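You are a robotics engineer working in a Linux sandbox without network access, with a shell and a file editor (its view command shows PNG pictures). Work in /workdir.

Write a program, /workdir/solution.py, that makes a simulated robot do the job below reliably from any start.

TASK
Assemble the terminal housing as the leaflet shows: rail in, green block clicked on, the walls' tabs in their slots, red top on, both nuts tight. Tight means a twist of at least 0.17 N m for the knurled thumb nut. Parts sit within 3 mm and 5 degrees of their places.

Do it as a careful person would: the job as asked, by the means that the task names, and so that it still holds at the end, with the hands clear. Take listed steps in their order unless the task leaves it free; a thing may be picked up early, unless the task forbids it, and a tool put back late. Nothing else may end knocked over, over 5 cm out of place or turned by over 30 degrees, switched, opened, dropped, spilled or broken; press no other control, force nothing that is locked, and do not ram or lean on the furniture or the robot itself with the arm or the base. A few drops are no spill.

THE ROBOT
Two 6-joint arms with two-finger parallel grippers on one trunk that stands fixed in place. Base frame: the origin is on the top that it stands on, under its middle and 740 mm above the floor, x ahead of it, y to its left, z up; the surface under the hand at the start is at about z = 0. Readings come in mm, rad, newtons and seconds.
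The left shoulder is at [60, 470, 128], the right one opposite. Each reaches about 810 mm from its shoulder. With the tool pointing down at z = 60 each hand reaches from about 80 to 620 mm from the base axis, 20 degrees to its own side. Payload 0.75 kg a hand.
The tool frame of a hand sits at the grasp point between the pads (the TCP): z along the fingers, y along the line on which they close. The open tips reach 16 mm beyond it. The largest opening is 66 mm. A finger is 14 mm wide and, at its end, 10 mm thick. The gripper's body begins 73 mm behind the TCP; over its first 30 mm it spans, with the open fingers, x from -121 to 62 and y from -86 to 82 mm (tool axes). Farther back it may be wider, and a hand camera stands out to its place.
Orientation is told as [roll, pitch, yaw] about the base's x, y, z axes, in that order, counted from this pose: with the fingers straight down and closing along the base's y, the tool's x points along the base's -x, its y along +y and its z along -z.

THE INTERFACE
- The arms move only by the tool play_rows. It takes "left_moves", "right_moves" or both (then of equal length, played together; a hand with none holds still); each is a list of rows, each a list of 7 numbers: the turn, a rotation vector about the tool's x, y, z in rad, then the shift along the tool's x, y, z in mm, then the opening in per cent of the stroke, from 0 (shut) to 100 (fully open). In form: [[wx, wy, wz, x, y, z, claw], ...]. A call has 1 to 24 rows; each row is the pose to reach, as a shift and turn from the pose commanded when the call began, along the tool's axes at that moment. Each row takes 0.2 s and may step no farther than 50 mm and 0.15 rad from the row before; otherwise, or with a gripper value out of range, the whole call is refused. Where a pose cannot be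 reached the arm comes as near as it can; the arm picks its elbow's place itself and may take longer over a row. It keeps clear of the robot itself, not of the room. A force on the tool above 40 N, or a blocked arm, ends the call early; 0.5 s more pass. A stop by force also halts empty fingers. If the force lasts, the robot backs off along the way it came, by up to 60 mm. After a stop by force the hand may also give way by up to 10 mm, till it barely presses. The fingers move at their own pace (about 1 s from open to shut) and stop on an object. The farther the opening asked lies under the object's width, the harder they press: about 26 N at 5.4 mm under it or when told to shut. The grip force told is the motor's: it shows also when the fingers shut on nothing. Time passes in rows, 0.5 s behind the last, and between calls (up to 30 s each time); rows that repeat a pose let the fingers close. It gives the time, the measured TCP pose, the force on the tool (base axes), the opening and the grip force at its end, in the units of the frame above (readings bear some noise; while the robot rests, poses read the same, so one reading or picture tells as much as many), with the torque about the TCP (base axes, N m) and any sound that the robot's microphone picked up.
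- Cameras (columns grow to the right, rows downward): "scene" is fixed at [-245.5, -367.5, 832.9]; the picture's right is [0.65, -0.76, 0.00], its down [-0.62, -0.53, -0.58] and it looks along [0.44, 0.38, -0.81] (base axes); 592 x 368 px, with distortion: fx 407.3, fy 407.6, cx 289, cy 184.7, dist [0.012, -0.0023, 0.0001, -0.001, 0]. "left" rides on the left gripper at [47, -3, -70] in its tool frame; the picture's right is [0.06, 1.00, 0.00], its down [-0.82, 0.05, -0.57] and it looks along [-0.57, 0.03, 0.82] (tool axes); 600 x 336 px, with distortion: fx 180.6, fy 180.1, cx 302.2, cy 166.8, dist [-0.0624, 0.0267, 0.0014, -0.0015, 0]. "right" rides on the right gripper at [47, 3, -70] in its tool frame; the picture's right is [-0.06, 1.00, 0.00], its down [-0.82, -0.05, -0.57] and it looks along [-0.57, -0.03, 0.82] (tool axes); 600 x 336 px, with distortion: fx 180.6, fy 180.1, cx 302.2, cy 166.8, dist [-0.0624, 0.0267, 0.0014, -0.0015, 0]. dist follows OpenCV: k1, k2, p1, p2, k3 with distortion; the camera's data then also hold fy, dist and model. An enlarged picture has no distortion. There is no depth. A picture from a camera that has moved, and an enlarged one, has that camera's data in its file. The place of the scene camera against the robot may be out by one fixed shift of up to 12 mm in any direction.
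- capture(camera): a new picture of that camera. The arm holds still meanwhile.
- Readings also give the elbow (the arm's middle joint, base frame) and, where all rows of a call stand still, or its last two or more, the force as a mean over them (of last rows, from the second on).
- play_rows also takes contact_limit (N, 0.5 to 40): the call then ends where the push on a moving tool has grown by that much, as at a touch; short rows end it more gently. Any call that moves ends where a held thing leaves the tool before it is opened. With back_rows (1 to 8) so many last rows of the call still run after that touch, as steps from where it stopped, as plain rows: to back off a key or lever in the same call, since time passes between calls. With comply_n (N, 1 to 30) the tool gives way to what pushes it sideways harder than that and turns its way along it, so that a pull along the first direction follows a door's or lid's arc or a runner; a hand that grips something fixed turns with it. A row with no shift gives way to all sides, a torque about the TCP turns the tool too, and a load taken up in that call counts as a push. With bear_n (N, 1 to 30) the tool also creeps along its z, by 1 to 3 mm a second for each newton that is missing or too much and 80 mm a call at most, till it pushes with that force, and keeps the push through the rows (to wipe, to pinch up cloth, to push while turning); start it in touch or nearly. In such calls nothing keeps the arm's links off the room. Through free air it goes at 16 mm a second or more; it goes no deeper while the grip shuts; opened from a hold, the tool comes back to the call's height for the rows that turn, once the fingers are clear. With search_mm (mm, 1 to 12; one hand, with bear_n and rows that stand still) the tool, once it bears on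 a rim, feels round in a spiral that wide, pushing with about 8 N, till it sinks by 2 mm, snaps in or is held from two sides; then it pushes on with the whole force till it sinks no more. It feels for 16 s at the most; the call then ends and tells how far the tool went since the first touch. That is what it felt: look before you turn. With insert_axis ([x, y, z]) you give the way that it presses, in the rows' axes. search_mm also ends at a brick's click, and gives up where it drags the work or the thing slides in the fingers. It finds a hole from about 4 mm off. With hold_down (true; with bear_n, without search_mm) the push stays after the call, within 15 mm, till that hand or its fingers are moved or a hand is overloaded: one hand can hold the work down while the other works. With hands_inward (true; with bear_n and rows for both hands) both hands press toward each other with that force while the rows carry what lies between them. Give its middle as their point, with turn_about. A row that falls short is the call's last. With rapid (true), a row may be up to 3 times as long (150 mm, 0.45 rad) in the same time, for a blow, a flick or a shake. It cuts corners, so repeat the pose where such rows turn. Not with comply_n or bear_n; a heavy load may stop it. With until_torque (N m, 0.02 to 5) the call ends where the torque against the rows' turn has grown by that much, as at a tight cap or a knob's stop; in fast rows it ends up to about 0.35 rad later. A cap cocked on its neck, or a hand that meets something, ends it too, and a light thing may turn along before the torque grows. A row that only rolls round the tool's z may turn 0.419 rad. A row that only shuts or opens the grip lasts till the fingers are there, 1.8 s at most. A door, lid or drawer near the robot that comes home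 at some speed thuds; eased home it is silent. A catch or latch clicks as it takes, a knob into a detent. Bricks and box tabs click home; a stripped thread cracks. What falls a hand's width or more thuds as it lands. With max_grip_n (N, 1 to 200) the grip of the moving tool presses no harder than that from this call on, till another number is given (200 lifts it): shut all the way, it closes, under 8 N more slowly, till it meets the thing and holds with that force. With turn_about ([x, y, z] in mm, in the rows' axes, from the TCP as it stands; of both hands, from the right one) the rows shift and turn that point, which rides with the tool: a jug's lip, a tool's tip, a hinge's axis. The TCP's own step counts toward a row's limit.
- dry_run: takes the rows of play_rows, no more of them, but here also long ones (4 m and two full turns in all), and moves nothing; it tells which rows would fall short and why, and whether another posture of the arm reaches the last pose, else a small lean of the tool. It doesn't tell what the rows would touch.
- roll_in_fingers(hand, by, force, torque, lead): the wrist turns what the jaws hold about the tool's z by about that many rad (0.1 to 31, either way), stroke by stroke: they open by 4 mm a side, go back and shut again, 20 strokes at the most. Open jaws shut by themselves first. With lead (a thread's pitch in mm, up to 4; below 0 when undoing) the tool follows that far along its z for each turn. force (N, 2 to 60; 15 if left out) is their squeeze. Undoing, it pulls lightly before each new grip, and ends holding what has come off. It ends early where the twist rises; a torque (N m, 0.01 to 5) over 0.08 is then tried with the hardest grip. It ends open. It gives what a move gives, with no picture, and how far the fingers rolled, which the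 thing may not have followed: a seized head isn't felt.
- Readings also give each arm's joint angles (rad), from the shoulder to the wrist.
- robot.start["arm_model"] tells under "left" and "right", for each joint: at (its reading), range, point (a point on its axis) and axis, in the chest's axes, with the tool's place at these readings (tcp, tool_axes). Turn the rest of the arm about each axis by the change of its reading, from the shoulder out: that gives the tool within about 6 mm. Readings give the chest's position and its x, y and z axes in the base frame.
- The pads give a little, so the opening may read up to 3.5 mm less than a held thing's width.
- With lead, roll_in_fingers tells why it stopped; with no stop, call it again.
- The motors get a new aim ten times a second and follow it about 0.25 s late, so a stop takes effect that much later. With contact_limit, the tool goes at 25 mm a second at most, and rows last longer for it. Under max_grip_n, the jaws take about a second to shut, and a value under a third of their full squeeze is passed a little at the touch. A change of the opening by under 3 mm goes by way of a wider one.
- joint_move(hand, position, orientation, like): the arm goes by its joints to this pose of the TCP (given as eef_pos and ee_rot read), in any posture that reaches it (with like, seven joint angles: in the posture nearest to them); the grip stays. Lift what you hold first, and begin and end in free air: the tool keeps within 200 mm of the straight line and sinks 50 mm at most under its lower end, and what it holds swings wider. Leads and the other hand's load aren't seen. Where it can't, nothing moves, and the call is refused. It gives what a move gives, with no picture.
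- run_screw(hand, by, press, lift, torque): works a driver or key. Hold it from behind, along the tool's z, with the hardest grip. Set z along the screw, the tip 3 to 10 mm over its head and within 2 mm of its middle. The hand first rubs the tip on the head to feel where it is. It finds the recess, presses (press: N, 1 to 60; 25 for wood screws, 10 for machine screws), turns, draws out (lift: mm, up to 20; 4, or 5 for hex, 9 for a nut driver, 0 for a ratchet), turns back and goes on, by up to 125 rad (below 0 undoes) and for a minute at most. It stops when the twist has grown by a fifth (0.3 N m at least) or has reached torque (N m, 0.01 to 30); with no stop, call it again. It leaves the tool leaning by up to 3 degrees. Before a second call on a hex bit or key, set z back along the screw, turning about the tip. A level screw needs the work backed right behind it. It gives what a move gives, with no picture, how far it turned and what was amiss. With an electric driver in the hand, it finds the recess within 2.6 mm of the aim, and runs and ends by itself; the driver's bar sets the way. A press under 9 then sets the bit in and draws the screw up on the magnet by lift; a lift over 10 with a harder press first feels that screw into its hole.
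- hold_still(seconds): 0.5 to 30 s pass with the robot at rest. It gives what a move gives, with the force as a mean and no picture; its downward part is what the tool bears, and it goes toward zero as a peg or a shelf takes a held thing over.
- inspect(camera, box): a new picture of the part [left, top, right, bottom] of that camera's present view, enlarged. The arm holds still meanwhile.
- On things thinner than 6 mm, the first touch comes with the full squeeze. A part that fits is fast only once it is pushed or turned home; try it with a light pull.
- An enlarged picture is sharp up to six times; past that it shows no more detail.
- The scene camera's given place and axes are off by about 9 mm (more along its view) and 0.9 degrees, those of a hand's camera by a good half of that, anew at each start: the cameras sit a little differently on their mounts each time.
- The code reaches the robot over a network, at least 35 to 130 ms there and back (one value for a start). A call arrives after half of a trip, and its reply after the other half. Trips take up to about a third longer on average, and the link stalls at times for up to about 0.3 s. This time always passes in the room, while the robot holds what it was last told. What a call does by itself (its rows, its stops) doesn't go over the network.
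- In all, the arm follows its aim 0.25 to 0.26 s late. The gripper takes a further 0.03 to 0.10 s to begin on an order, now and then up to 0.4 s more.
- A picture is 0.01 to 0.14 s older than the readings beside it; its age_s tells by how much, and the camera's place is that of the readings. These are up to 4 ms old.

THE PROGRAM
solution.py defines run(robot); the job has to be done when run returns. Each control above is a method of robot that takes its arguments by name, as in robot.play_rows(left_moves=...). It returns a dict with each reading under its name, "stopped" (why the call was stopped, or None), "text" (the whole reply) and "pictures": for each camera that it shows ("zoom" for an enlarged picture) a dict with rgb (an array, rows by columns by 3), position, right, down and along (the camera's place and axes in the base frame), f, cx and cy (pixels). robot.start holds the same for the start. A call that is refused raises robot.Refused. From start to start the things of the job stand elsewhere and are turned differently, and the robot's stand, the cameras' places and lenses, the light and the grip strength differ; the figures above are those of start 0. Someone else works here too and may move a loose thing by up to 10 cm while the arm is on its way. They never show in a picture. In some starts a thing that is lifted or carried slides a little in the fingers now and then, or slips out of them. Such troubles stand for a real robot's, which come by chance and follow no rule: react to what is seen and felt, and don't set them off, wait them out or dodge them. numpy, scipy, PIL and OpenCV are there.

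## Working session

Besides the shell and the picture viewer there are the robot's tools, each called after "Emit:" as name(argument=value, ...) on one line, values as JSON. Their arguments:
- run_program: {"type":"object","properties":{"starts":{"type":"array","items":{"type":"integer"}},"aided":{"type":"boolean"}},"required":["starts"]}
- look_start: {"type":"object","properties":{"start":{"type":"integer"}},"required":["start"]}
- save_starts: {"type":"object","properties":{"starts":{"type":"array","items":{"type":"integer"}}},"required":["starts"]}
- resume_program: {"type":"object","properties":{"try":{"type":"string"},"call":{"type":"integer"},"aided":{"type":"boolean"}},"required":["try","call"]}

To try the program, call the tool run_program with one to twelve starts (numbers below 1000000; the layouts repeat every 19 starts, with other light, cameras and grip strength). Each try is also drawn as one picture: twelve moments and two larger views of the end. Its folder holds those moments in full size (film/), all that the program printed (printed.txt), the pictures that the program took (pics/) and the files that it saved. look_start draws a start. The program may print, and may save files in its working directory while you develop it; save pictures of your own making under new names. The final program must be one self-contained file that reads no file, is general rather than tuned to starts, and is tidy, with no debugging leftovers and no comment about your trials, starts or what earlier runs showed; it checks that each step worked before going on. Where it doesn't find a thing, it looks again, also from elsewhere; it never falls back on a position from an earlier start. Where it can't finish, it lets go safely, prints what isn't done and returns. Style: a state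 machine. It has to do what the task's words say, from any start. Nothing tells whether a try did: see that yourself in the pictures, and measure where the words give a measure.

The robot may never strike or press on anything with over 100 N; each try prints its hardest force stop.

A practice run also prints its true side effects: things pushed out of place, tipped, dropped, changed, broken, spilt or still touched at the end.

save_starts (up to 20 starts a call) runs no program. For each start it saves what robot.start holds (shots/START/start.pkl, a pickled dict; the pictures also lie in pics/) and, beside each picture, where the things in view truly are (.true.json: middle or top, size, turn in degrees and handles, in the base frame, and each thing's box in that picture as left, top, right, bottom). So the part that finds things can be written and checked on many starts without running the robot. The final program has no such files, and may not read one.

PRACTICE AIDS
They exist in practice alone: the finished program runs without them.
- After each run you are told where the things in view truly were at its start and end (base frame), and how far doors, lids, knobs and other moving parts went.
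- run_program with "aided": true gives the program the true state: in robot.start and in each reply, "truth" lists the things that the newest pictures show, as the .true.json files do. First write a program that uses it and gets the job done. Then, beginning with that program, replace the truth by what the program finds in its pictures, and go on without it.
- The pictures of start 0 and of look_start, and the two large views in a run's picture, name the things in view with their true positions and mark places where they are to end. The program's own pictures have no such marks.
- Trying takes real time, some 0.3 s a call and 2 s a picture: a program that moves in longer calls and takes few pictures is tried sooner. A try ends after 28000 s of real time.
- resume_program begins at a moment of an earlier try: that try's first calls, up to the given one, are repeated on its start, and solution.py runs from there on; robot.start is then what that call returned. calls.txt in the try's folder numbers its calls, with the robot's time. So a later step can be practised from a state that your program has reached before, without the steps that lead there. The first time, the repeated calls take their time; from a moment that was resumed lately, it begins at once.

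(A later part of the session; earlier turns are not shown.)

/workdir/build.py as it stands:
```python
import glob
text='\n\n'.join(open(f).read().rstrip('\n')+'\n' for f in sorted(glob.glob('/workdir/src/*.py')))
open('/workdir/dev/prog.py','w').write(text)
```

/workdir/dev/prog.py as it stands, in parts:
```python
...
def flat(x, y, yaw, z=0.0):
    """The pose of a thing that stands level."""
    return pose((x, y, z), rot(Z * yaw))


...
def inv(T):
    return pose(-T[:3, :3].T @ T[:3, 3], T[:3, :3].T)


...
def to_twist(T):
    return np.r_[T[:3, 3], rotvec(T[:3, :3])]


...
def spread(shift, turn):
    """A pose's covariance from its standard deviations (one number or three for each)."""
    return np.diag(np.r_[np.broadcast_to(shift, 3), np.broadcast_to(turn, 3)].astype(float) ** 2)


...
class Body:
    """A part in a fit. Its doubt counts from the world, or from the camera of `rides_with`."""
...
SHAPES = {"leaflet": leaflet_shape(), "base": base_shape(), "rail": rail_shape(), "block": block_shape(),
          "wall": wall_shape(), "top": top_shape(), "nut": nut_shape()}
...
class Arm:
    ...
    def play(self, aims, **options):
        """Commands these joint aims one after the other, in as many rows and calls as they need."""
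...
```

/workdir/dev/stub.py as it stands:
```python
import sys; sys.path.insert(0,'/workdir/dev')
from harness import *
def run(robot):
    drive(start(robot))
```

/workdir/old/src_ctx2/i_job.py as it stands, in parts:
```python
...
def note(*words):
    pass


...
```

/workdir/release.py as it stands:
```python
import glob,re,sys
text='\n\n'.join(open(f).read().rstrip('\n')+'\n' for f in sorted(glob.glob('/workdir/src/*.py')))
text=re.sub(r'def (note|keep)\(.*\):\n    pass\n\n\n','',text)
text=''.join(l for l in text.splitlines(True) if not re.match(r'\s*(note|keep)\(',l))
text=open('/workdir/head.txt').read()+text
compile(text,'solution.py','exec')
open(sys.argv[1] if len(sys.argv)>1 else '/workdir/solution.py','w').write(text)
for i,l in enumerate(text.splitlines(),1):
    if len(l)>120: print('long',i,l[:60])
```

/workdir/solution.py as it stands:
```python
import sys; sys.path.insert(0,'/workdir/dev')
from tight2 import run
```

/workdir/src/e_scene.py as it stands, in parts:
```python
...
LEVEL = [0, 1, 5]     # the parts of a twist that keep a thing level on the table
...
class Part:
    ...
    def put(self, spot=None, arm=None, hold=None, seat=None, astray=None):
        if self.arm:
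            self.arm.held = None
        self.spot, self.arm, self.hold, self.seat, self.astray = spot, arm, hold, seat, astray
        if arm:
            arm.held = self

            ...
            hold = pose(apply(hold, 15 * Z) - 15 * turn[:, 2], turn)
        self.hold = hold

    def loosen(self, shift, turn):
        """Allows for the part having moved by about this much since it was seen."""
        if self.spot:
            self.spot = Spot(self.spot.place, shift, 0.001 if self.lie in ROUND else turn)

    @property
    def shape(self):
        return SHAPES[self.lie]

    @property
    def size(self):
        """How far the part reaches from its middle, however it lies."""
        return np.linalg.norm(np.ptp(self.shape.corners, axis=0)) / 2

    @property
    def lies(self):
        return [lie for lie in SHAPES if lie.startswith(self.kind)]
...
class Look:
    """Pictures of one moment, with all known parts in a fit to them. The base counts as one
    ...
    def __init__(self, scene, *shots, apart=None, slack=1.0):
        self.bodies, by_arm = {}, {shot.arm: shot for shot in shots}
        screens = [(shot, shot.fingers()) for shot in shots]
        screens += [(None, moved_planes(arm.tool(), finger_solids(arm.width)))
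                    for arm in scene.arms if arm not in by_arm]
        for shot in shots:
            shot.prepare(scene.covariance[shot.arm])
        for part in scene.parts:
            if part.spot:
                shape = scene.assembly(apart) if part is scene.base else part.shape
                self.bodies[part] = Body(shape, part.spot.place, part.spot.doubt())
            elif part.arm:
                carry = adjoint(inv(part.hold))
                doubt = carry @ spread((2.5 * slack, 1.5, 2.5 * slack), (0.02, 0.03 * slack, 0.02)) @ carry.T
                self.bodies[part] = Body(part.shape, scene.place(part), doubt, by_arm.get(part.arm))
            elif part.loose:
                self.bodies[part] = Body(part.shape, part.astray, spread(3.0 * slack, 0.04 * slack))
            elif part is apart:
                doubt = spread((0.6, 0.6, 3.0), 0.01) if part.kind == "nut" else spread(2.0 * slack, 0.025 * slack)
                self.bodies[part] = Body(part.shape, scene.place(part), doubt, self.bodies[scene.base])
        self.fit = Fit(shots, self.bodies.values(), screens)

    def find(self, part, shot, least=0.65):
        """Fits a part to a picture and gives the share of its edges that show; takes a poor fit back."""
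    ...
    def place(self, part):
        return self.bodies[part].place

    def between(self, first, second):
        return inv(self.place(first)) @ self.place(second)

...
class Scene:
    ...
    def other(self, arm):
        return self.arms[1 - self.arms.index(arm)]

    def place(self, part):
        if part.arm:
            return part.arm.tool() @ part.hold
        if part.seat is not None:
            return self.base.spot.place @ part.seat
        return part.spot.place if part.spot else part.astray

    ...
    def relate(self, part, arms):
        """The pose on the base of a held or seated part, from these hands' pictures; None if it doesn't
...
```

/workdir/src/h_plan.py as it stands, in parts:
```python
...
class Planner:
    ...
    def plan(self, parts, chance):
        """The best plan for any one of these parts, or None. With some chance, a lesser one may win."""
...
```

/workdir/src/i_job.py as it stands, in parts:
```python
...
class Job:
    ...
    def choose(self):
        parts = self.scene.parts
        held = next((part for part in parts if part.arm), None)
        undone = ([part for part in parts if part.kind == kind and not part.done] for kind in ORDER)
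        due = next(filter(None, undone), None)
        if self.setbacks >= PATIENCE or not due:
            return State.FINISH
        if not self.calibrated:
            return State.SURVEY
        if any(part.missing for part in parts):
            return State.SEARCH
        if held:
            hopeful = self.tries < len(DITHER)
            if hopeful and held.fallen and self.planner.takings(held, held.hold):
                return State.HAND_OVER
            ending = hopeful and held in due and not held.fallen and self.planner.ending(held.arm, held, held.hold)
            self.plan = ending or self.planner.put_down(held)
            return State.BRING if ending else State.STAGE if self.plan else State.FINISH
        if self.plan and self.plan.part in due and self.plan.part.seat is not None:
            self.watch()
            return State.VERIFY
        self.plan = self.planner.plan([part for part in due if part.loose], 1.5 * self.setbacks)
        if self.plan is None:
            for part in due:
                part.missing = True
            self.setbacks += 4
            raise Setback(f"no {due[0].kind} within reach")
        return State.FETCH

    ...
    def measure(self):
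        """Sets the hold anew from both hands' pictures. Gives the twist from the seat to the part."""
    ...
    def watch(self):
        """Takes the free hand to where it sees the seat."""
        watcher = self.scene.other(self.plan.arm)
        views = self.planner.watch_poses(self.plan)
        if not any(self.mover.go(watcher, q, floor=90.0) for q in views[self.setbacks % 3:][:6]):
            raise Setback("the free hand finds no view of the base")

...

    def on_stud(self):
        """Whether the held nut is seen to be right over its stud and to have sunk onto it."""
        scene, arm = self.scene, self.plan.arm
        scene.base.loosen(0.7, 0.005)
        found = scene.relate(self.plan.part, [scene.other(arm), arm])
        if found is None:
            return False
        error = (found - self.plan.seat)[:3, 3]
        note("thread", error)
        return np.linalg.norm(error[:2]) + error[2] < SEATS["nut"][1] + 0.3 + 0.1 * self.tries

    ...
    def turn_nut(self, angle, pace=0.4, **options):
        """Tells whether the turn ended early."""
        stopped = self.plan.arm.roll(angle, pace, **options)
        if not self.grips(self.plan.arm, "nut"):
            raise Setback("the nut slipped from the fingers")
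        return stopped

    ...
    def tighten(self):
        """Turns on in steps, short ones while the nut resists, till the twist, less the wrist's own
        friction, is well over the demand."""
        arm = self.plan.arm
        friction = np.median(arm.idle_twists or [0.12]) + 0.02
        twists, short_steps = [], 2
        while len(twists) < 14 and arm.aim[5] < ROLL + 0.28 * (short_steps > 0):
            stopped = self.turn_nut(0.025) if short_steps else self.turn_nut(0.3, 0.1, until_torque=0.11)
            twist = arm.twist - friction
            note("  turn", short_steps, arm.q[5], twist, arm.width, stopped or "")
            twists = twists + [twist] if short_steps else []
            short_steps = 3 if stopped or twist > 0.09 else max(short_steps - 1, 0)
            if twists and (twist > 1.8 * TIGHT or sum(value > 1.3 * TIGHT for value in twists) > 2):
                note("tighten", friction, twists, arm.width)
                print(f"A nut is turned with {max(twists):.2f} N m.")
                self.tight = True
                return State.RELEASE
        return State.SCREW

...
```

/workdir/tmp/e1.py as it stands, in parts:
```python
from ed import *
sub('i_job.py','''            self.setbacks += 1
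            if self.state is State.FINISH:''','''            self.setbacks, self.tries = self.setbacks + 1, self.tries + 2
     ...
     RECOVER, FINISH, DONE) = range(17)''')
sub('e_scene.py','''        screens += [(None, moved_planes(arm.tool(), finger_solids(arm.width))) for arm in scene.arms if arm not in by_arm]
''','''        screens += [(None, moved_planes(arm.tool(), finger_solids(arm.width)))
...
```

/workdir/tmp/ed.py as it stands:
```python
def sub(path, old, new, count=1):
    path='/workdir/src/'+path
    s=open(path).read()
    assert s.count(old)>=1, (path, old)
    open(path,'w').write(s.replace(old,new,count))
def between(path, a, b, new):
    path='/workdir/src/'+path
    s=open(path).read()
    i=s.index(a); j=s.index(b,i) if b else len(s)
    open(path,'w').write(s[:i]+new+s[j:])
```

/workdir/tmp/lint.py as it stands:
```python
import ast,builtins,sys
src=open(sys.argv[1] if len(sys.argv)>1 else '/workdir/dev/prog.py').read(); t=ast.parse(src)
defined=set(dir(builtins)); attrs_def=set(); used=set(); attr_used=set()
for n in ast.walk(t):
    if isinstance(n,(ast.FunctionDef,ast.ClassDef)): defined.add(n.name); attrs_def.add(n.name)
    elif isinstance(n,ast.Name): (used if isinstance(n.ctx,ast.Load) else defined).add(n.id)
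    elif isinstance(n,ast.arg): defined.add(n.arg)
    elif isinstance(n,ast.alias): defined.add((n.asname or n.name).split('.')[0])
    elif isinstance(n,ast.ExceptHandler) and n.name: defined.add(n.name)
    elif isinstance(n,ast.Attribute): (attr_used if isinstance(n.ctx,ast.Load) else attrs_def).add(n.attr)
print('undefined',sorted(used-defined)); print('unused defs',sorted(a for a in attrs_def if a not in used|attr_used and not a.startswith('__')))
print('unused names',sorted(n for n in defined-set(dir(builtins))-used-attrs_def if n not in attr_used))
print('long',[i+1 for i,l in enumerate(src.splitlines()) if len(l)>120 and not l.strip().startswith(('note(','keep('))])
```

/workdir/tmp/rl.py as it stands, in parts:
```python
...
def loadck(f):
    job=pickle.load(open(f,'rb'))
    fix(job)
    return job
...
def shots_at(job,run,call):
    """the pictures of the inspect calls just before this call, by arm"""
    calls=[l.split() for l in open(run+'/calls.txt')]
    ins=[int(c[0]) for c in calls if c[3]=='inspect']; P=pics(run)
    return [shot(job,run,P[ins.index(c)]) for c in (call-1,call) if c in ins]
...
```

```bash
cd /workdir/tmp && cat > e2.py <<'E'
from ed import *
sub('e_scene.py','''            elif part is apart:
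                doubt = spread((0.6, 0.6, 3.0), 0.01) if part.kind == "nut" else spread(2.0 * slack, 0.025 * slack)
                self.bodies[part] = Body(part.shape, scene.place(part), doubt, self.bodies[scene.base])
''','''            elif part is apart:
                self.bodies[part] = Body(part.shape, scene.place(part), part.play(slack), self.bodies[scene.base])
''')
sub('e_scene.py','''    @property
    def shape(self):
        return SHAPES[self.lie]
''','''    def play(self, slack):
        """How far the part may be from its seat, as a covariance."""
        if self.kind == "nut":
            return spread((0.6, 0.6, 3.0), 0.01)
        return spread((1.3, 1.3, 0.4), (0.002, 0.002, 0.015)) if self.done else spread(2.0 * slack, 0.025 * slack)

    @property
    def shape(self):
        return SHAPES[self.lie]
''')
E
python3 e2.py && cd .. && python3 build.py && cd tmp && cat > t4.py <<'E'
from rl import *
def cks(run): return sorted((int(os.path.basename(f).split('_')[1]),os.path.getmtime(f),os.path.basename(f)[7:-4],f) for f in glob.glob(run+'/ck_*.pkl'))
def fit(sc,shots,p):
    look=Look(sc,*shots,apart=p,slack=1)
    sh=np.array([[look.find(sc.base,s,0.52),look.find(p,s,0.6)] for s in shots])
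    for row,s in zip(sh,shots):
        if sh[:,1].any() and not row[0]: row[0]=look.find(sc.base,s,0.52)
    return look,sh
A=[]
for run in sys.argv[1:]:
    C=cks(run); new=None
    for (c0,_,s0,f0),(c1,_,s1,f1) in zip(C,C[1:]):
        if s0=='BRING' and s1=='ALIGN':
            job=loadck(f1); sc=job.scene
            if job.plan.part.kind!='nut': continue
            top=sc.parts[6]; look,sh=fit(sc,shots_at(job,run,c1),top)
            new=top.seat@flat(*to_twist(inv(top.seat)@look.between(sc.base,top))[LEVEL]); info=(sh*100).ravel().round().astype(int),top.seat[:2,3],new[:2,3]
        if s0=='THREAD' and s1=='SCREW':
            hold=loadck(f0).plan.part.hold; out=[]
            for seat in (None,new):
                job=loadck(f1); sc=job.scene; p=job.plan.part; p.put(arm=job.plan.arm,hold=hold); sc.base.loosen(0.7,0.005)
                if seat is not None: sc.parts[6].seat=seat
                look,sh=fit(sc,shots_at(job,run,c1),p)
                e=(look.between(sc.base,p)-job.plan.seat)[:3,3]; out+=[e,(sh[:,0]*100).round().astype(int)]
            A.append([np.linalg.norm(out[0][:2]),np.linalg.norm(out[2][:2]),out[1][0],out[3][0]])
            print(run[-12:],c1,*info,'|',*out)
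np.set_printoptions(precision=2); print(np.mean(A,0),np.max(A,0))
E
(python3 t4.py ../runs/033_start1[2467] ../runs/030_start[89] > t4a.txt &  python3 t4.py ../runs/03[578]_* > t4b.txt; wait); cat t4a.txt t4b.txt
```

```text
/033_start12 377 [ 85  98   0 100] [1.1 0.2] [1.5 0.6] | [ 0.4 -0.3  5.6] [95 84] [ 0.9 -0.2  5.6] [97 92]
/033_start12 516 [95 98 80 90] [1.1 0.2] [1.7 0.7] | [0.3 0.2 5.6] [90 86] [0.6 0.4 5.6] [95 86]
/033_start14 392 [89 94 96 97] [0.8 1.2] [0.3 0.7] | [0.6 0.6 5.1] [90 96] [ 0.1 -0.   4.9] [93 96]
/033_start14 564 [91 96  0 95] [0.8 1.2] [0.8 0.8] | [0.6 0.8 6. ] [93 78] [0.7 0.2 6.1] [95 99]
/033_start16 530 [85 96 97 98] [ 1.4 -0.6] [1.7 0.1] | [ 0.6 -1.3  6.4] [93 96] [ 0.9 -0.5  6.3] [92 96]
/033_start16 675 [78 96 53 92] [ 1.4 -0.6] [ 2.  -0.3] | [ 0.6 -1.5  5.9] [85 62] [ 1.  -1.2  6. ] [86 71]
/033_start17 417 [93 91  0 95] [-0.8  0.3] [-0.6 -0.2] | [-0.8  0.6  6.3] [91 99] [-0.6  0.2  6.3] [93 98]
/033_start17 782 [99 93 79 94] [-0.8  0.3] [-0.7 -0.1] | [-0.9  0.7  5.3] [97 95] [-0.6  0.1  5.6] [97 95]
s/030_start8 390 [79 90  0 93] [-0.1 -0.4] [1. 0.] | [-0.2 -1.   6.3] [87 93] [ 0.9 -1.1  6.4] [ 91 100]
s/030_start8 696 [96 97 96 87] [-0.1 -0.4] [-0.4  0.3] | [ 0.5 -1.1  5.3] [89 95] [ 0.2 -0.3  5.2] [98 95]
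s/030_start9 401 [86 92 99 89] [-0.3  0. ] [-1.5  0.1] | [0.6 0.7 5.9] [84 91] [-0.5  0.8  6. ] [93 94]
s/030_start9 593 [83 92 94 95] [-0.3  0. ] [-1.2  0.4] | [0.8 0.8 5.8] [86 95] [0.1 1.  6. ] [89 91]
[ 1.02  0.82 90.   93.25] [ 1.63  1.58 97.   98.  ]
035_start125 345 [100  88   0  97] [-0.2  1.2] [-0.1  0.4] | [0.  0.6 5.9] [90 94] [0.  0.2 5.7] [95 94]
035_start125 495 [94 93 87 89] [-0.2  1.2] [0.7 0.3] | [0.2 0.3 6.6] [68 74] [ 0.2 -0.5  6.4] [96 91]
035_start131 314 [90 94 94 82] [0.  0.6] [-0.1  0.7] | [-0.   0.5  5.8] [92 94] [-0.2  0.6  5.8] [92 94]
035_start131 453 [96 93  0 91] [0.  0.6] [-0.8  0.5] | [-0.6  0.7  6.8] [91 85] [-1.6  1.   6.5] [92 92]
037_start129 313 [94 87 95 95] [-0.8  0.4] [-0.6 -0.7] | [-0.4  1.   6.2] [76 96] [-0.2 -0.1  6.2] [87 96]
037_start129 486 [100  94  64  91] [-0.8  0.4] [-1.4 -0. ] | [0.3 0.9 5.7] [94 98] [-0.1  0.5  5.8] [97 99]
037_start134 281 [87 94  0 95] [-0.1  1. ] [ 0.4 -0.3] | [-0.3  0.6  6.2] [78 96] [ 0.1 -0.8  6.2] [94 96]
037_start134 427 [98 97 87 92] [-0.1  1. ] [-0.2  0.3] | [-1.   0.5  4.9] [89 95] [-0.9 -0.3  5.1] [97 96]
038_start133 295 [93 92 97 81] [0.  0.7] [0.2 0.1] | [-0.7  0.9  5.5] [91 95] [-0.5  0.3  5.4] [96 95]
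038_start133 583 [92 90 98 97] [0.  0.7] [ 0.1 -0.2] | [-0.5  1.3  5.4] [90 74] [-0.3  0.5  5.5] [90 79]
038_start134 290 [83 95  0 95] [-0.8  1.2] [-0.3  0.2] | [-0.4  0.6  6. ] [82 94] [ 0.2 -0.5  5.9] [93 94]
038_start134 590 [99 95 80 91] [-0.8  1.2] [-1.1  0.8] | [-0.5  0.3  5.3] [93 96] [-0.9 -0.1  5.3] [98 96]
[ 0.84  0.69 86.17 93.92] [ 1.4   1.87 94.   98.  ]
```

```bash
cd /workdir/tmp && cat > e3.py <<'E'
from ed import *
sub('i_job.py','''        self.watch()
        self.measure()
        if part.kind == "wall":''','''        self.watch()
        if part.kind == "nut":
            self.measure_top()
        self.measure()
        if part.kind == "wall":''')
sub('i_job.py','''    def on_stud(self):''','''    def measure_top(self):
        """The top has some play on the studs and moves when a nut is turned; the aim at a stud relies on it."""
        scene, arm = self.scene, self.plan.arm
        top = next(part for part in scene.parts if part.kind == "top")
        found = scene.relate(top, [scene.other(arm), arm])
        if found is not None:
            top.seat = top.seat @ flat(*to_twist(inv(top.seat) @ found)[LEVEL])

    def on_stud(self):''')
sub('i_job.py','''                note("tighten", friction, twists, arm.width)
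                print(f"A nut is turned with {max(twists):.2f} N m.")
''','''                self.turn_nut(0.05)
                note("tighten", friction, twists, arm.twist - friction, arm.width)
                print(f"A nut is turned with {max(*twists, arm.twist - friction):.2f} N m.")
''')
sub('i_job.py','''        friction, is well over the demand."""''','''        friction, is well over the demand; then a little farther."""''')
E
python3 e3.py && cd .. && python3 build.py && python3 release.py && python3 tmp/lint.py && cp solution.py old/solution_039.py
```

```text
undefined []
unused defs ['align', 'choose', 'fetch', 'finish', 'hand_over', 'insert', 'recover', 'release', 'run', 'screw', 'survey', 'thread', 'tighten', 'verify']
unused names ['words']
long []
```

Emit:
run_program(starts=[135,136,137,138,139,140,141,142,143,144])

```text
start 135: the simulator could not run this start; take another

start 136: the simulator could not run this start; take another

start 137: the simulator could not run this start; take another

start 138: the simulator could not run this start; take another

start 139: the simulator could not run this start; take another

start 140: the simulator could not run this start; take another

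start 141: the simulator could not run this start; take another

start 142: the simulator could not run this start; take another

start 143: the simulator could not run this start; take another

start 144: the simulator could not run this start; take another
```

```bash
cd /workdir; df -h /workdir /tmp | cat; du -sh runs tmp shots 2>/dev/null; free -m; ls runs | tail -5; python3 -c "import solution; print('imports')"; ps aux --sort=-%cpu | head -5 | cut -c1-160
```

```text
Filesystem      Size  Used Avail Use% Mounted on
/dev/vda        252G   12G   70G  15% /
/dev/vda        252G   12G   70G  15% /
11G	runs
20M	tmp
49M	shots
               total        used        free      shared  buff/cache   available
Mem:            3987         372        3343          13         512        3615
Swap:              0           0           0
039_start140
039_start141
039_start142
039_start143
039_start144
imports
USER       PID %CPU %MEM    VSZ   RSS TTY      STAT START   TIME COMMAND
agent     5263 33.3  0.1   7112  4224 ?        R    00:51   0:00 ps aux --sort=-%cpu
root      4714  0.6  0.0      0     0 ?        I    00:05   0:18 [kdamond.0]
root         1  0.5  0.3  67832 13388 ?        S<Ll Dec21   3:02 /process_api --firecracker-init --addr 0.0.0.0:2024 --max-ws-buffer-size 32768 --block-local-co
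```

Emit:
run_program(starts=[145])

```text
start 145: the program ran to its end; ended at 997 s after 584 calls; force stops 0; side effects: none; picture: runs/040_start145/film.png
truly, at the start (base frame, mm): slotted housing base middle [272.0, 8.0, 40.0], turned -78.0 degrees; top hat rail middle [308.0, -152.0, 10.0], turned -154.0 degrees; bent housing wall middle [145.0, 283.0, 32.0], turned 91.0 degrees; bent housing wall middle [423.0, 281.0, 32.0], turned -131.0 degrees; housing top middle [355.0, -393.0, 15.0], turned -122.0 degrees; terminal block middle [397.0, 82.0, 16.0], turned 121.0 degrees; knurled thumb nut middle [243.0, 192.0, 8.0], turned 59.0 degrees; knurled thumb nut middle [297.0, 190.0, 8.0], turned 21.0 degrees; housing leaflet middle [621.0, 41.0, 133.0], turned -87.0 degrees
truly, at the end (base frame, mm): slotted housing base middle [271.0, 10.0, 40.0], turned -78.0 degrees; top hat rail middle [271.0, 11.0, 26.0], turned 102.0 degrees; bent housing wall middle [294.0, 16.0, 40.0], turned 102.0 degrees; bent housing wall middle [249.0, 6.0, 40.0], turned -78.0 degrees; housing top middle [271.0, 10.0, 78.0], turned -78.0 degrees; terminal block middle [271.0, 11.0, 42.0], turned 102.0 degrees; knurled thumb nut middle [283.0, -43.0, 80.0], turned 140.0 degrees; knurled thumb nut middle [260.0, 64.0, 80.0], turned 110.0 degrees
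FETCH: the rail is not where it was
A nut is turned with 0.27 N m.
A nut is turned with 0.35 N m.
The housing is assembled and both nuts are tight.
```

```bash
cd /workdir && for s in 135 136 139 144; do echo "$s: $(ls runs/039_start$s | tr '\n' ' ') calls $(cat runs/039_start$s/calls.txt 2>/dev/null | wc -l) pics $(ls runs/039_start$s/pics 2>/dev/null | wc -l)"; cat runs/039_start$s/printed.txt 2>/dev/null | head -3; done; ls -ld --time-style=full-iso runs/039_* | awk '{print $7,$9}' | cut -c1-8,19-
```

```text
135: pics printed.txt solution.py  calls 0 pics 136
FETCH: the block is not where it was
136: pics printed.txt solution.py  calls 0 pics 148
FETCH: stopped in row 11 (left hand): the held thing left the tool; the commanded pose is now the measured one
The wall slipped from the left hand.
139: pics printed.txt solution.py  calls 0 pics 152
FETCH: stopped in row 9 (right hand): the held thing left the tool; the commanded pose is now the measured one
The rail slipped from the right hand.
FETCH: stopped in row 9 (left hand): the held thing left the tool; the commanded pose is now the measured one
144: pics printed.txt solution.py  calls 0 pics 138
00:41:01 runs/039_start135
00:41:25 runs/039_start136
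00:40:58 runs/039_start137
00:40:56 runs/039_start138
00:40:28 runs/039_start139
00:40:27 runs/039_start140
00:40:26 runs/039_start141
00:40:25 runs/039_start142
00:40:57 runs/039_start143
00:41:26 runs/039_start144
```

Emit:
run_program(starts=[146,147,148,149,150])

```text
start 146: the program ran to its end; ended at 1069 s after 622 calls; force stops 0; side effects: none; picture: runs/041_start146/film.png
truly, at the start (base frame, mm): slotted housing base middle [367.0, 109.0, 40.0], turned -103.0 degrees; top hat rail middle [401.0, -229.0, 10.0], turned 111.0 degrees; bent housing wall middle [208.0, 302.0, 32.0], turned 66.0 degrees; bent housing wall middle [367.0, 358.0, 32.0], turned -139.0 degrees; housing top middle [189.0, -334.0, 15.0], turned -28.0 degrees; terminal block middle [217.0, 169.0, 16.0], turned -140.0 degrees; knurled thumb nut middle [467.0, -76.0, 8.0], turned -126.0 degrees; knurled thumb nut middle [389.0, -60.0, 8.0], turned 9.0 degrees; housing leaflet middle [607.0, -134.0, 133.0], turned -88.0 degrees
truly, at the end (base frame, mm): slotted housing base middle [363.0, 113.0, 40.0], turned -103.0 degrees; top hat rail middle [363.0, 114.0, 26.0], turned 77.0 degrees; bent housing wall middle [341.0, 118.0, 40.0], turned -103.0 degrees; bent housing wall middle [385.0, 108.0, 40.0], turned 77.0 degrees; housing top middle [363.0, 113.0, 78.0], turned 77.0 degrees; terminal block middle [363.0, 114.0, 42.0], turned -103.0 degrees; knurled thumb nut middle [351.0, 59.0, 80.0], turned 16.0 degrees; knurled thumb nut middle [376.0, 166.0, 80.0], turned 158.0 degrees; housing leaflet middle [607.0, -134.0, 133.0], turned -88.0 degrees
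A nut is turned with 0.27 N m.
A nut is turned with 0.33 N m.
The housing is assembled and both nuts are tight.

start 147: the program ran to its end; ended at 1006 s after 551 calls; force stops 0; side effects: none; picture: runs/041_start147/film.png
truly, at the start (base frame, mm): slotted housing base middle [245.0, 28.0, 40.0], turned -85.0 degrees; top hat rail middle [405.0, -53.0, 10.0], turned 79.0 degrees; bent housing wall middle [105.0, 227.0, 32.0], turned 115.0 degrees; bent housing wall middle [390.0, 306.0, 32.0], turned -45.0 degrees; housing top middle [144.0, -203.0, 15.0], turned -75.0 degrees; terminal block middle [490.0, 165.0, 16.0], turned 68.0 degrees; knurled thumb nut middle [517.0, 57.0, 8.0], turned 36.0 degrees; knurled thumb nut middle [431.0, -207.0, 8.0], turned -18.0 degrees; housing leaflet middle [665.0, 9.0, 133.0], turned -93.0 degrees
truly, at the end (base frame, mm): slotted housing base middle [244.0, 28.0, 40.0], turned -85.0 degrees; top hat rail middle [244.0, 29.0, 26.0], turned 95.0 degrees; bent housing wall middle [266.0, 30.0, 40.0], turned 95.0 degrees; bent housing wall middle [221.0, 26.0, 40.0], turned -85.0 degrees; housing top middle [245.0, 28.0, 78.0], turned -85.0 degrees; terminal block middle [244.0, 29.0, 42.0], turned 95.0 degrees; knurled thumb nut middle [239.0, 83.0, 80.0], turned 172.0 degrees; knurled thumb nut middle [249.0, -27.0, 80.0], turned 147.0 degrees
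A nut is turned with 0.31 N m.
FETCH: the nut is not where it was
A nut is turned with 0.34 N m.
The housing is assembled and both nuts are tight.

start 148: the program ran to its end; ended at 1015 s after 567 calls; force stops 0; side effects: none; picture: runs/041_start148/film.png
truly, at the start (base frame, mm): slotted housing base middle [237.0, 9.0, 40.0], turned 134.0 degrees; top hat rail middle [412.0, -433.0, 10.0], turned 69.0 degrees; bent housing wall middle [197.0, 270.0, 32.0], turned -22.0 degrees; bent housing wall middle [441.0, 328.0, 32.0], turned -13.0 degrees; housing top middle [175.0, -245.0, 15.0], turned -3.0 degrees; terminal block middle [314.0, -172.0, 16.0], turned 30.0 degrees; knurled thumb nut middle [371.0, 245.0, 8.0], turned -92.0 degrees; knurled thumb nut middle [471.0, 40.0, 8.0], turned 80.0 degrees; housing leaflet middle [675.0, 7.0, 133.0], turned -89.0 degrees
truly, at the end (base frame, mm): slotted housing base middle [238.0, 8.0, 40.0], turned 134.0 degrees; top hat rail middle [237.0, 8.0, 26.0], turned 133.0 degrees; bent housing wall middle [254.0, 25.0, 40.0], turned 134.0 degrees; bent housing wall middle [221.0, -7.0, 40.0], turned -46.0 degrees; housing top middle [238.0, 10.0, 78.0], turned 134.0 degrees; terminal block middle [237.0, 8.0, 42.0], turned 133.0 degrees; knurled thumb nut middle [200.0, 48.0, 80.0], turned 25.0 degrees; knurled thumb nut middle [276.0, -32.0, 80.0], turned 148.0 degrees
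A nut is turned with 0.27 N m.
A nut is turned with 0.28 N m.
The housing is assembled and both nuts are tight.

start 149: the program ran to its end; ended at 1596 s after 889 calls; force stops 0; side effects: none; picture: runs/041_start149/film.png
truly, at the start (base frame, mm): slotted housing base middle [326.0, 124.0, 40.0], turned 140.0 degrees; top hat rail middle [569.0, -254.0, 10.0], turned -152.0 degrees; bent housing wall middle [499.0, 147.0, 32.0], turned 99.0 degrees; bent housing wall middle [331.0, 337.0, 32.0], turned -78.0 degrees; housing top middle [148.0, -248.0, 15.0], turned 98.0 degrees; terminal block middle [384.0, -92.0, 16.0], turned -151.0 degrees; knurled thumb nut middle [292.0, -80.0, 8.0], turned -122.0 degrees; knurled thumb nut middle [461.0, -72.0, 8.0], turned -58.0 degrees; housing leaflet middle [660.0, 52.0, 133.0], turned -88.0 degrees
truly, at the end (base frame, mm): slotted housing base middle [318.0, 139.0, 40.0], turned 146.0 degrees; top hat rail middle [318.0, 138.0, 26.0], turned -34.0 degrees; bent housing wall middle [305.0, 120.0, 40.0], turned -34.0 degrees; bent housing wall middle [330.0, 158.0, 40.0], turned 146.0 degrees; housing top middle [317.0, 139.0, 78.0], turned 146.0 degrees; terminal block middle [318.0, 138.0, 42.0], turned -34.0 degrees; knurled thumb nut middle [364.0, 108.0, 80.0], turned -31.0 degrees; knurled thumb nut middle [272.0, 169.0, 80.0], turned -25.0 degrees
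FETCH: stopped in row 11 (left hand): the held thing left the tool; the commanded pose is now the measured one
The wall slipped from the left hand.
A nut is turned with 0.24 N m.
THREAD: the nut is askew in the fingers
A nut is turned with 0.35 N m.
The housing is assembled and both nuts are tight.

start 150: the program ran to its end; ended at 988 s after 579 calls; force stops 0; side effects: none; picture: runs/041_start150/film.png
truly, at the start (base frame, mm): slotted housing base middle [193.0, 2.0, 40.0], turned -88.0 degrees; top hat rail middle [230.0, -245.0, 10.0], turned 161.0 degrees; bent housing wall middle [94.0, 209.0, 32.0], turned 140.0 degrees; bent housing wall middle [301.0, 197.0, 32.0], turned -167.0 degrees; housing top middle [28.0, -189.0, 15.0], turned -171.0 degrees; terminal block middle [203.0, -126.0, 16.0], turned 179.0 degrees; knurled thumb nut middle [373.0, 126.0, 8.0], turned 102.0 degrees; knurled thumb nut middle [360.0, 67.0, 8.0], turned -171.0 degrees; housing leaflet middle [508.0, -87.0, 133.0], turned -91.0 degrees
truly, at the end (base frame, mm): slotted housing base middle [194.0, 2.0, 40.0], turned -89.0 degrees; top hat rail middle [194.0, 1.0, 26.0], turned -89.0 degrees; bent housing wall middle [217.0, 3.0, 40.0], turned 91.0 degrees; bent housing wall middle [172.0, 1.0, 40.0], turned -89.0 degrees; housing top middle [195.0, 1.0, 78.0], turned -89.0 degrees; terminal block middle [194.0, 1.0, 42.0], turned -88.0 degrees; knurled thumb nut middle [196.0, -53.0, 80.0], turned -151.0 degrees; knurled thumb nut middle [193.0, 57.0, 80.0], turned -59.0 degrees; housing leaflet middle [508.0, -87.0, 133.0], turned -91.0 degrees
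A nut is turned with 0.36 N m.
A nut is turned with 0.35 N m.
The housing is assembled and both nuts are tight.
```

```bash
cd /workdir && for d in runs/039_*; do echo -n "$(basename $d | cut -c10-) $(ls $d/pics | wc -l) $(stat -c %y $d/pics/$(ls -t $d/pics | head -1) | cut -c12-19); "; done; echo; ls runs/040_start145/pics | wc -l; ls runs/041_start149/pics | wc -l; ls runs/041_start149/film; awk '{printf "%s", ($4=="inspect")?"I":($4=="joint_move"?"J":"."); if (NR%100==0) printf " %s\n", $2}' runs/041_start149/calls.txt
```

```text
135 136 00:00:00; 136 148 00:00:00; 137 142 00:00:00; 138 152 00:00:00; 139 152 00:00:00; 140 158 00:00:00; 141 150 00:00:00; 142 166 00:00:00; 143 142 00:00:00; 144 138 00:00:00; 
306
518
00_0s.png
01_44s.png
02_108s.png
03_174s.png
04_248s.png
05_390s.png
06_548s.png
07_854s.png
08_999s.png
09_1167s.png
10_1437s.png
11_1596s.png
J.I.I.I.IJ.I.I.I.I..I..I.I.I.I.I.I..I.I.I.I.I..I...I....I..I.I.I..I.........I...I......I.I..I..I...I 221.6
I.II.........II....II..I.I..I....I...I......I.I..I....I...II.II........II.I.I..I.......J.I.I..I..I.. 411.4
I.I..I......I......I.I........................I.I..I...........II..II.II....II....II..I.I..I........ 614.5
II..II.II...II....II..I.I..I....I...I......I.I..I...I...II.II...........II.II.........II....II..I.I. 781.5
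.I.....I...I......I.I..I..I....IIII.II............II.II.II...II.II...II........II.......II......II.. 947.6
....II.......II.........................II..........................II..I.I..I.........I...I......I. 1095.8
I..I........I.....IIII.II..II.II..II.II.......II.II..II.II...II.II..II.II..........II.II..II.II..... 1267.0
II.II..II........I...I.....I.I..I....I.....IIII.II....II.II.II...II.II..II.II...........II.II...II.. 1446.2
.....II.......II.......II......II........II.........II..............................II...
```

View /workdir/runs/041_start149/film.png

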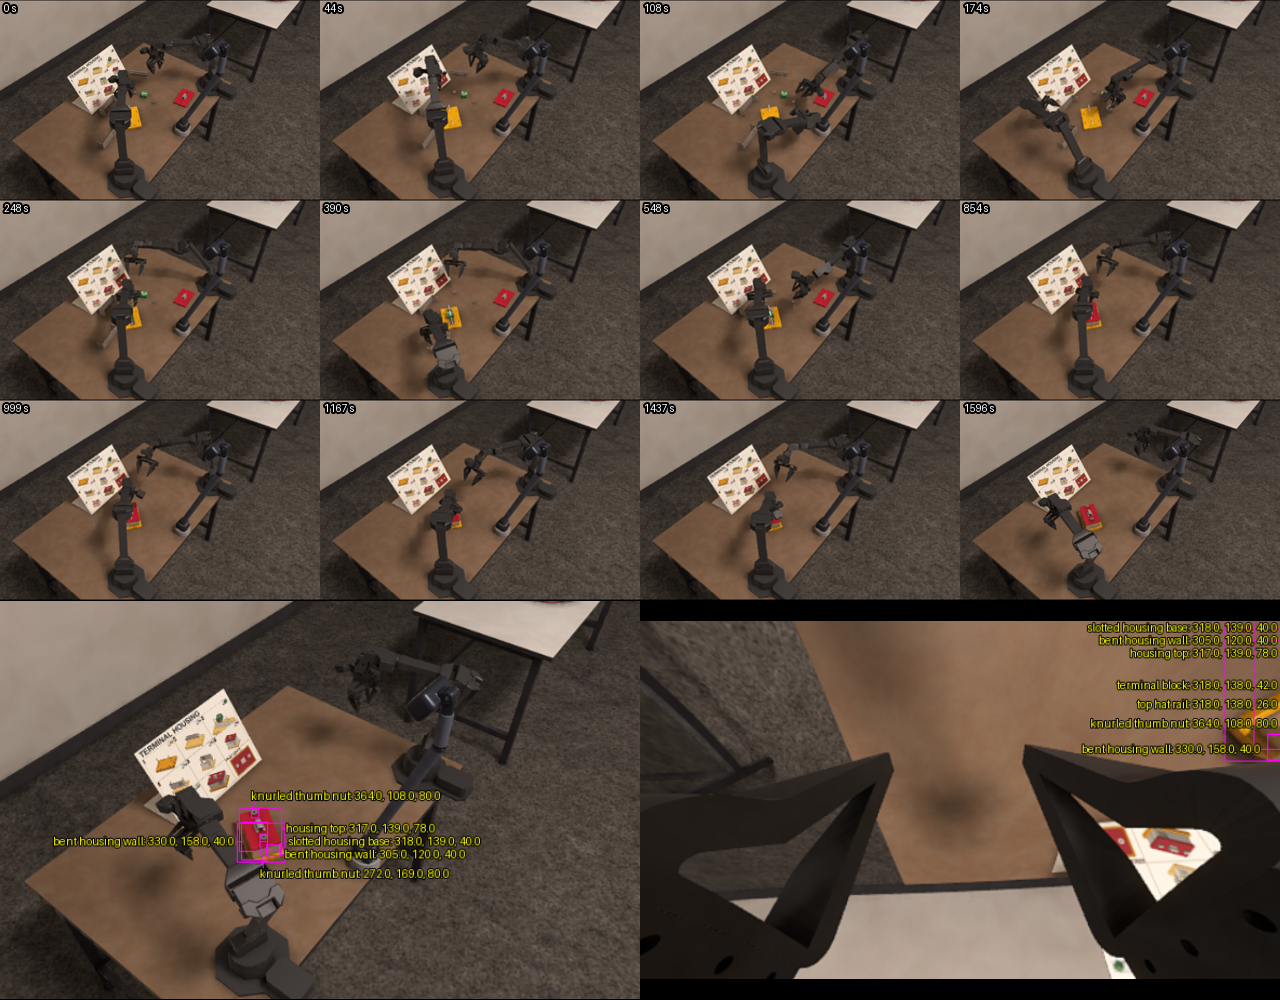

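```bash
cd /workdir && cp dev/stub.py solution.py
```

```text
(no output)
```

Emit:
run_program(starts=[149,130], aided=true)

```text
start 149: the program ran to its end; ended at 1452 s after 792 calls; force stops 0; side effects: none; picture: runs/042_start149/film.png
truly, at the start (base frame, mm): slotted housing base middle [326.0, 124.0, 40.0], turned 140.0 degrees; top hat rail middle [569.0, -254.0, 10.0], turned -152.0 degrees; bent housing wall middle [499.0, 147.0, 32.0], turned 99.0 degrees; bent housing wall middle [331.0, 337.0, 32.0], turned -78.0 degrees; housing top middle [148.0, -248.0, 15.0], turned 98.0 degrees; terminal block middle [384.0, -92.0, 16.0], turned -151.0 degrees; knurled thumb nut middle [292.0, -80.0, 8.0], turned -122.0 degrees; knurled thumb nut middle [461.0, -72.0, 8.0], turned -58.0 degrees; housing leaflet middle [660.0, 52.0, 133.0], turned -88.0 degrees
truly, at the end (base frame, mm): slotted housing base middle [325.0, 124.0, 40.0], turned 140.0 degrees; top hat rail middle [325.0, 125.0, 26.0], turned -40.0 degrees; bent housing wall middle [339.0, 142.0, 40.0], turned 140.0 degrees; bent housing wall middle [310.0, 107.0, 40.0], turned -40.0 degrees; housing top middle [324.0, 124.0, 78.0], turned 140.0 degrees; terminal block middle [325.0, 125.0, 42.0], turned -40.0 degrees; knurled thumb nut middle [283.0, 159.0, 80.0], turned -174.0 degrees; knurled thumb nut middle [367.0, 88.0, 80.0], turned 61.0 degrees
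FETCH: stopped in row 11 (left hand): the held thing left the tool; the commanded pose is now the measured one
The wall slipped from the left hand.
STAGE: stopped in row 7 (right hand): the held thing left the tool; the commanded pose is now the measured one
The top slipped from the right hand.
FETCH: stopped in row 8 (right hand): the held thing left the tool; the commanded pose is now the measured one
The top slipped from the right hand.
BRING: stopped in row 13 (left hand): the held thing left the tool; the commanded pose is now the measured one
The nut slipped from the left hand.
A nut is turned with 0.30 N m.
A nut is turned with 0.35 N m.
The housing is assembled and both nuts are tight.

start 130: the program ran to its end; ended at 1226 s after 730 calls; force stops 0; side effects: none; picture: runs/042_start130/film.png
truly, at the start (base frame, mm): slotted housing base middle [326.0, 124.0, 40.0], turned 140.0 degrees; top hat rail middle [569.0, -254.0, 10.0], turned -152.0 degrees; bent housing wall middle [499.0, 147.0, 32.0], turned 99.0 degrees; bent housing wall middle [331.0, 337.0, 32.0], turned -78.0 degrees; housing top middle [148.0, -248.0, 15.0], turned 98.0 degrees; terminal block middle [384.0, -92.0, 16.0], turned -151.0 degrees; knurled thumb nut middle [292.0, -80.0, 8.0], turned -122.0 degrees; knurled thumb nut middle [461.0, -72.0, 8.0], turned -58.0 degrees; housing leaflet middle [660.0, 52.0, 133.0], turned -88.0 degrees
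truly, at the end (base frame, mm): slotted housing base middle [329.0, 119.0, 40.0], turned 140.0 degrees; top hat rail middle [330.0, 120.0, 26.0], turned -40.0 degrees; bent housing wall middle [343.0, 137.0, 40.0], turned 140.0 degrees; bent housing wall middle [315.0, 102.0, 40.0], turned -40.0 degrees; housing top middle [328.0, 120.0, 78.0], turned 140.0 degrees; terminal block middle [330.0, 120.0, 42.0], turned -40.0 degrees; knurled thumb nut middle [371.0, 84.0, 80.0], turned -30.0 degrees; knurled thumb nut middle [287.0, 155.0, 80.0], turned 90.0 degrees
A nut is turned with 0.41 N m.
A nut is turned with 0.36 N m.
The housing is assembled and both nuts are tight.
```

```bash
cd /workdir && cp old/solution_039.py solution.py; n=$(grep -n "verified top" runs/042_start149/notes.txt | cut -d: -f1); tail -n +$n runs/042_start149/notes.txt | grep -v "settle \|  turn\|== \(INSERT\|THREAD\|ALIGN\|SCREW\)\|check " | cut -c1-150 | head -120
```

```text
417 verified top [1.1 -0.0 0.2 0.3 -0.1 0.3]
417 == CHOOSE
417 == FETCH nut right 4.80 stage
425    settled 0.65 0
426 grip 22.70 30.70 [0.2 0.1 0.1]
427 == STAGE
429 hold nut 0.98 [0.2 0.0 -0.6 -0.1 -0.1 -0.0]
432 staged 0.27
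433 hold nut 0.98 [0.1 0.0 -0.2 -0.0 0.1 0.0]
437 == CHOOSE
437 == FETCH nut left 0.79 
445    settled 0.36 0
446 grip 22.90 30.50 [-0.0 0.0 0.1]
447 == BRING
448 hold nut 0.97 [0.2 0.1 -0.5 -0.0 -0.1 0.0]
449 !! BRING stopped in row 13 (left hand): the held thing left the tool; the commanded pose is now the measured one
449 == RECOVER
452 == CHOOSE
452 == SEARCH
456 locate nut [0.00] [[nut 0.72 [335.8 -106.1 -0.0] 0.00 0.26] [nut aslant 0.70 [340.4 -104.2 -0.0] -15.00 0.26]]
465 locate nut [0.00] [[nut on rim 0.98 [334.4 -105.6 0.0] -76.42 0.26] [nut on rim 0.91 [333.8 -105.9 0.0] -76.23 0.26] [nut on rim 0.85 [335.3 -110.
465 == CHOOSE
465 == FETCH nut right 1.14 stage
472    settled 0.66 0
473 grip 21.40 31.60 [0.7 1.1 -1.0]
474 == CHOOSE
474 == HAND_OVER
475 hold nut 0.98 [-0.1 -0.0 0.3 -0.1 -0.1 0.3]
490    settled 1.11 5
491 take 21.50 30.90
496 == CHOOSE
496 == BRING
497 hold nut 0.86 [-1.4 0.0 -0.1 -0.1 0.2 -0.0]
503 relate top 1 [85.9 0.0] [92.6 97.8] [0.9 -0.2 0.1 0.1 0.0 0.0] base [-0.3 0.2 -0.1]
505 relate nut 1 [95.0 97.0] [100.0 100.0] [0.2 -2.6 -1.2 -0.7 -0.1 0.0] base [-0.3 0.4 -0.0]
508 relate nut 1 [93.6 98.1] [100.0 100.0] [-0.3 0.1 -0.1 -0.5 -0.1 -0.0] base [0.1 0.0 0.0]
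510    settled 0.54 2
510 aligned [0.5 -0.1 -0.6]
511 in 6.47 [-0.7 0.5]
514 relate nut 1 [92.8 99.3] [100.0 100.0] [-0.4 -0.5 -0.1 -0.7 0.4 -0.1] base [0.2 0.2 0.1]
514 thread [0.8 -0.8 6.2]
517 relate nut 1 [93.1 96.1] [0.0 100.0] [-0.5 1.0 1.2 -0.4 -0.0 -0.0] base [0.1 0.1 -0.0]
517 relate nut 3 [93.1 96.1] [0.0 100.0] [-0.5 0.9 1.2 -0.7 -0.0 -0.0] base [0.2 0.1 -0.0]
517 relate nut 6 [93.1 96.1] [0.0 100.0] [-0.5 0.9 1.2 -0.7 -0.0 -0.0] base [0.2 0.1 -0.0]
517 thread [0.5 -0.7 6.6]
522 relate nut 1 [93.2 99.7] [100.0 100.0] [0.1 -0.9 0.1 -0.1 -0.0 0.0] base [-0.1 0.0 -0.1]
525    settled 0.67 2
527 stroke 5.58 22.60
533 relate nut 1 [93.0 100.0] [100.0 100.0] [0.1 -0.9 -0.8 -0.1 0.0 0.0] base [0.1 -0.1 -0.1]
533    settled 0.86 0
535 stroke 4.81 22.50
541 relate nut 1 [91.7 100.0] [100.0 100.0] [0.1 -0.8 -0.8 -0.1 -0.0 -0.0] base [-0.1 -0.3 -0.1]
542    settled 0.39 1
544 stroke 3.99 22.60
550 relate nut 1 [92.3 100.0] [100.0 100.0] [0.1 -0.9 -0.8 -0.1 -0.0 -0.0] base [0.1 -0.0 -0.1]
551    settled 0.72 1
553 stroke 3.15 22.50
559 relate nut 1 [92.5 100.0] [100.0 100.0] [0.1 -0.8 -0.8 -0.2 -0.0 0.0] base [0.1 -0.1 -0.1]
559    settled 0.88 0
561 stroke 2.34 22.30
567 relate nut 1 [93.1 100.0] [100.0 100.0] [0.2 -0.9 -0.9 -0.1 -0.0 -0.0] base [-0.0 -0.0 -0.0]
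569    settled 0.56 2
571 stroke 1.45 22.90
571 == TIGHTEN
596 relate nut 1 [92.4 100.0] [100.0 100.0] [0.0 -0.8 -0.8 -0.2 -0.1 0.0] base [0.0 0.1 -0.1]
597    settled 0.57 1
599 stroke 0.69 22.50
599 == TIGHTEN
611 tighten 0.10 [0.23 0.29 0.29] 0.30 21.30
611 == RELEASE
615 == VERIFY
617 relate nut 1 [92.7 96.9] [100.0 100.0] [0.0 -0.7 0.4 -0.1 0.1 0.0] base [-0.2 0.0 -0.0]
617 sits [0.0 -0.7 0.4 -0.1 0.1 0.0]
617 verified nut [0.0 -0.7 0.4 -0.1 0.1 0.0]
617 == CHOOSE
617 == FETCH nut right 5.26 stage
630    settled 1.00 5
631 grip 21.70 30.40 [0.3 0.1 1.3]
632 == STAGE
635 hold nut 0.98 [0.7 0.2 -1.1 -0.0 -0.2 -0.0]
638 staged 0.24
639 hold nut 0.98 [0.2 0.2 -0.4 0.0 0.0 0.0]
643 == CHOOSE
643 == FETCH nut left 0.79 
657    settled 0.59 5
658 grip 21.20 31.00 [-0.6 -0.2 -3.0]
659 == BRING
660 hold nut 0.95 [0.4 -0.4 -1.0 -0.0 -0.1 -0.0]
666 relate top 1 [90.5 73.7] [95.2 85.7] [0.5 -0.3 -0.1 0.0 0.0 -0.2] base [0.4 -0.2 -0.0]
668 relate nut 1 [91.5 76.0] [97.0 100.0] [-0.5 -0.6 -0.4 0.1 -0.3 -0.0] base [0.3 0.0 0.0]
671 relate nut 1 [93.1 75.9] [100.0 99.3] [-0.4 0.4 -0.2 -0.0 -0.2 -0.1] base [0.3 -0.1 0.0]
672    settled 0.46 1
672 aligned [-0.2 0.4 1.0]
673 in 6.30 [0.5 -0.6]
676 relate nut 1 [94.1 73.8] [100.0 99.3] [0.6 -0.8 0.2 -0.1 -0.1 0.2] base [-0.1 0.3 -0.2]
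676 thread [-0.1 -1.1 6.5]
679 relate nut 1 [93.8 75.1] [0.0 100.0] [-0.6 0.3 1.0 0.1 -0.2 -0.1] base [0.5 0.3 0.1]
679 relate nut 3 [93.9 74.7] [0.0 100.0] [-0.8 0.4 1.3 0.2 0.1 -0.2] base [0.6 0.4 0.1]
679 relate nut 6 [93.9 74.7] [0.0 100.0] [-0.9 0.4 1.4 0.3 0.3 -0.2] base [0.6 0.4 0.1]
679 thread [-0.2 -1.1 6.5]
684 relate nut 1 [93.6 79.9] [100.0 99.9] [0.2 -0.3 0.3 -0.2 -0.2 -0.0] base [-0.5 -0.4 -0.1]
685    settled 0.67 0
687 stroke 5.83 22.80
693 relate nut 1 [93.8 79.6] [100.0 100.0] [0.0 -0.2 -0.7 -0.1 -0.2 -0.0] base [0.2 -0.3 -0.0]
693    settled 0.69 0
695 stroke 5.11 22.30
701 relate nut 1 [93.3 80.5] [100.0 99.5] [0.0 -0.3 -0.8 -0.1 -0.2 -0.0] base [-0.2 0.1 -0.0]
701    settled 0.80 0
703 stroke 4.28 22.80
709 relate nut 1 [93.6 78.0] [100.0 99.4] [-0.1 -0.1 -0.7 -0.2 -0.2 -0.0] base [0.4 -0.2 -0.0]
712    settled 0.42 3
714 stroke 3.59 22.70
720 relate nut 1 [94.0 78.6] [100.0 99.3] [0.0 -0.2 -0.9 -0.2 -0.2 -0.0] base [-0.1 -0.1 0.0]
725    settled 0.64 4
727 stroke 2.67 21.60
733 relate nut 1 [93.7 80.3] [100.0 99.5] [0.0 -0.2 -0.8 -0.2 -0.2 -0.0] base [0.3 0.2 -0.1]
733    settled 0.35 0
735 stroke 1.84 22.60
735 == TIGHTEN
760 relate nut 1 [93.6 81.1] [100.0 100.0] [-0.0 -0.2 -0.9 -0.2 -0.3 -0.0] base [-0.1 -0.1 -0.1]
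```

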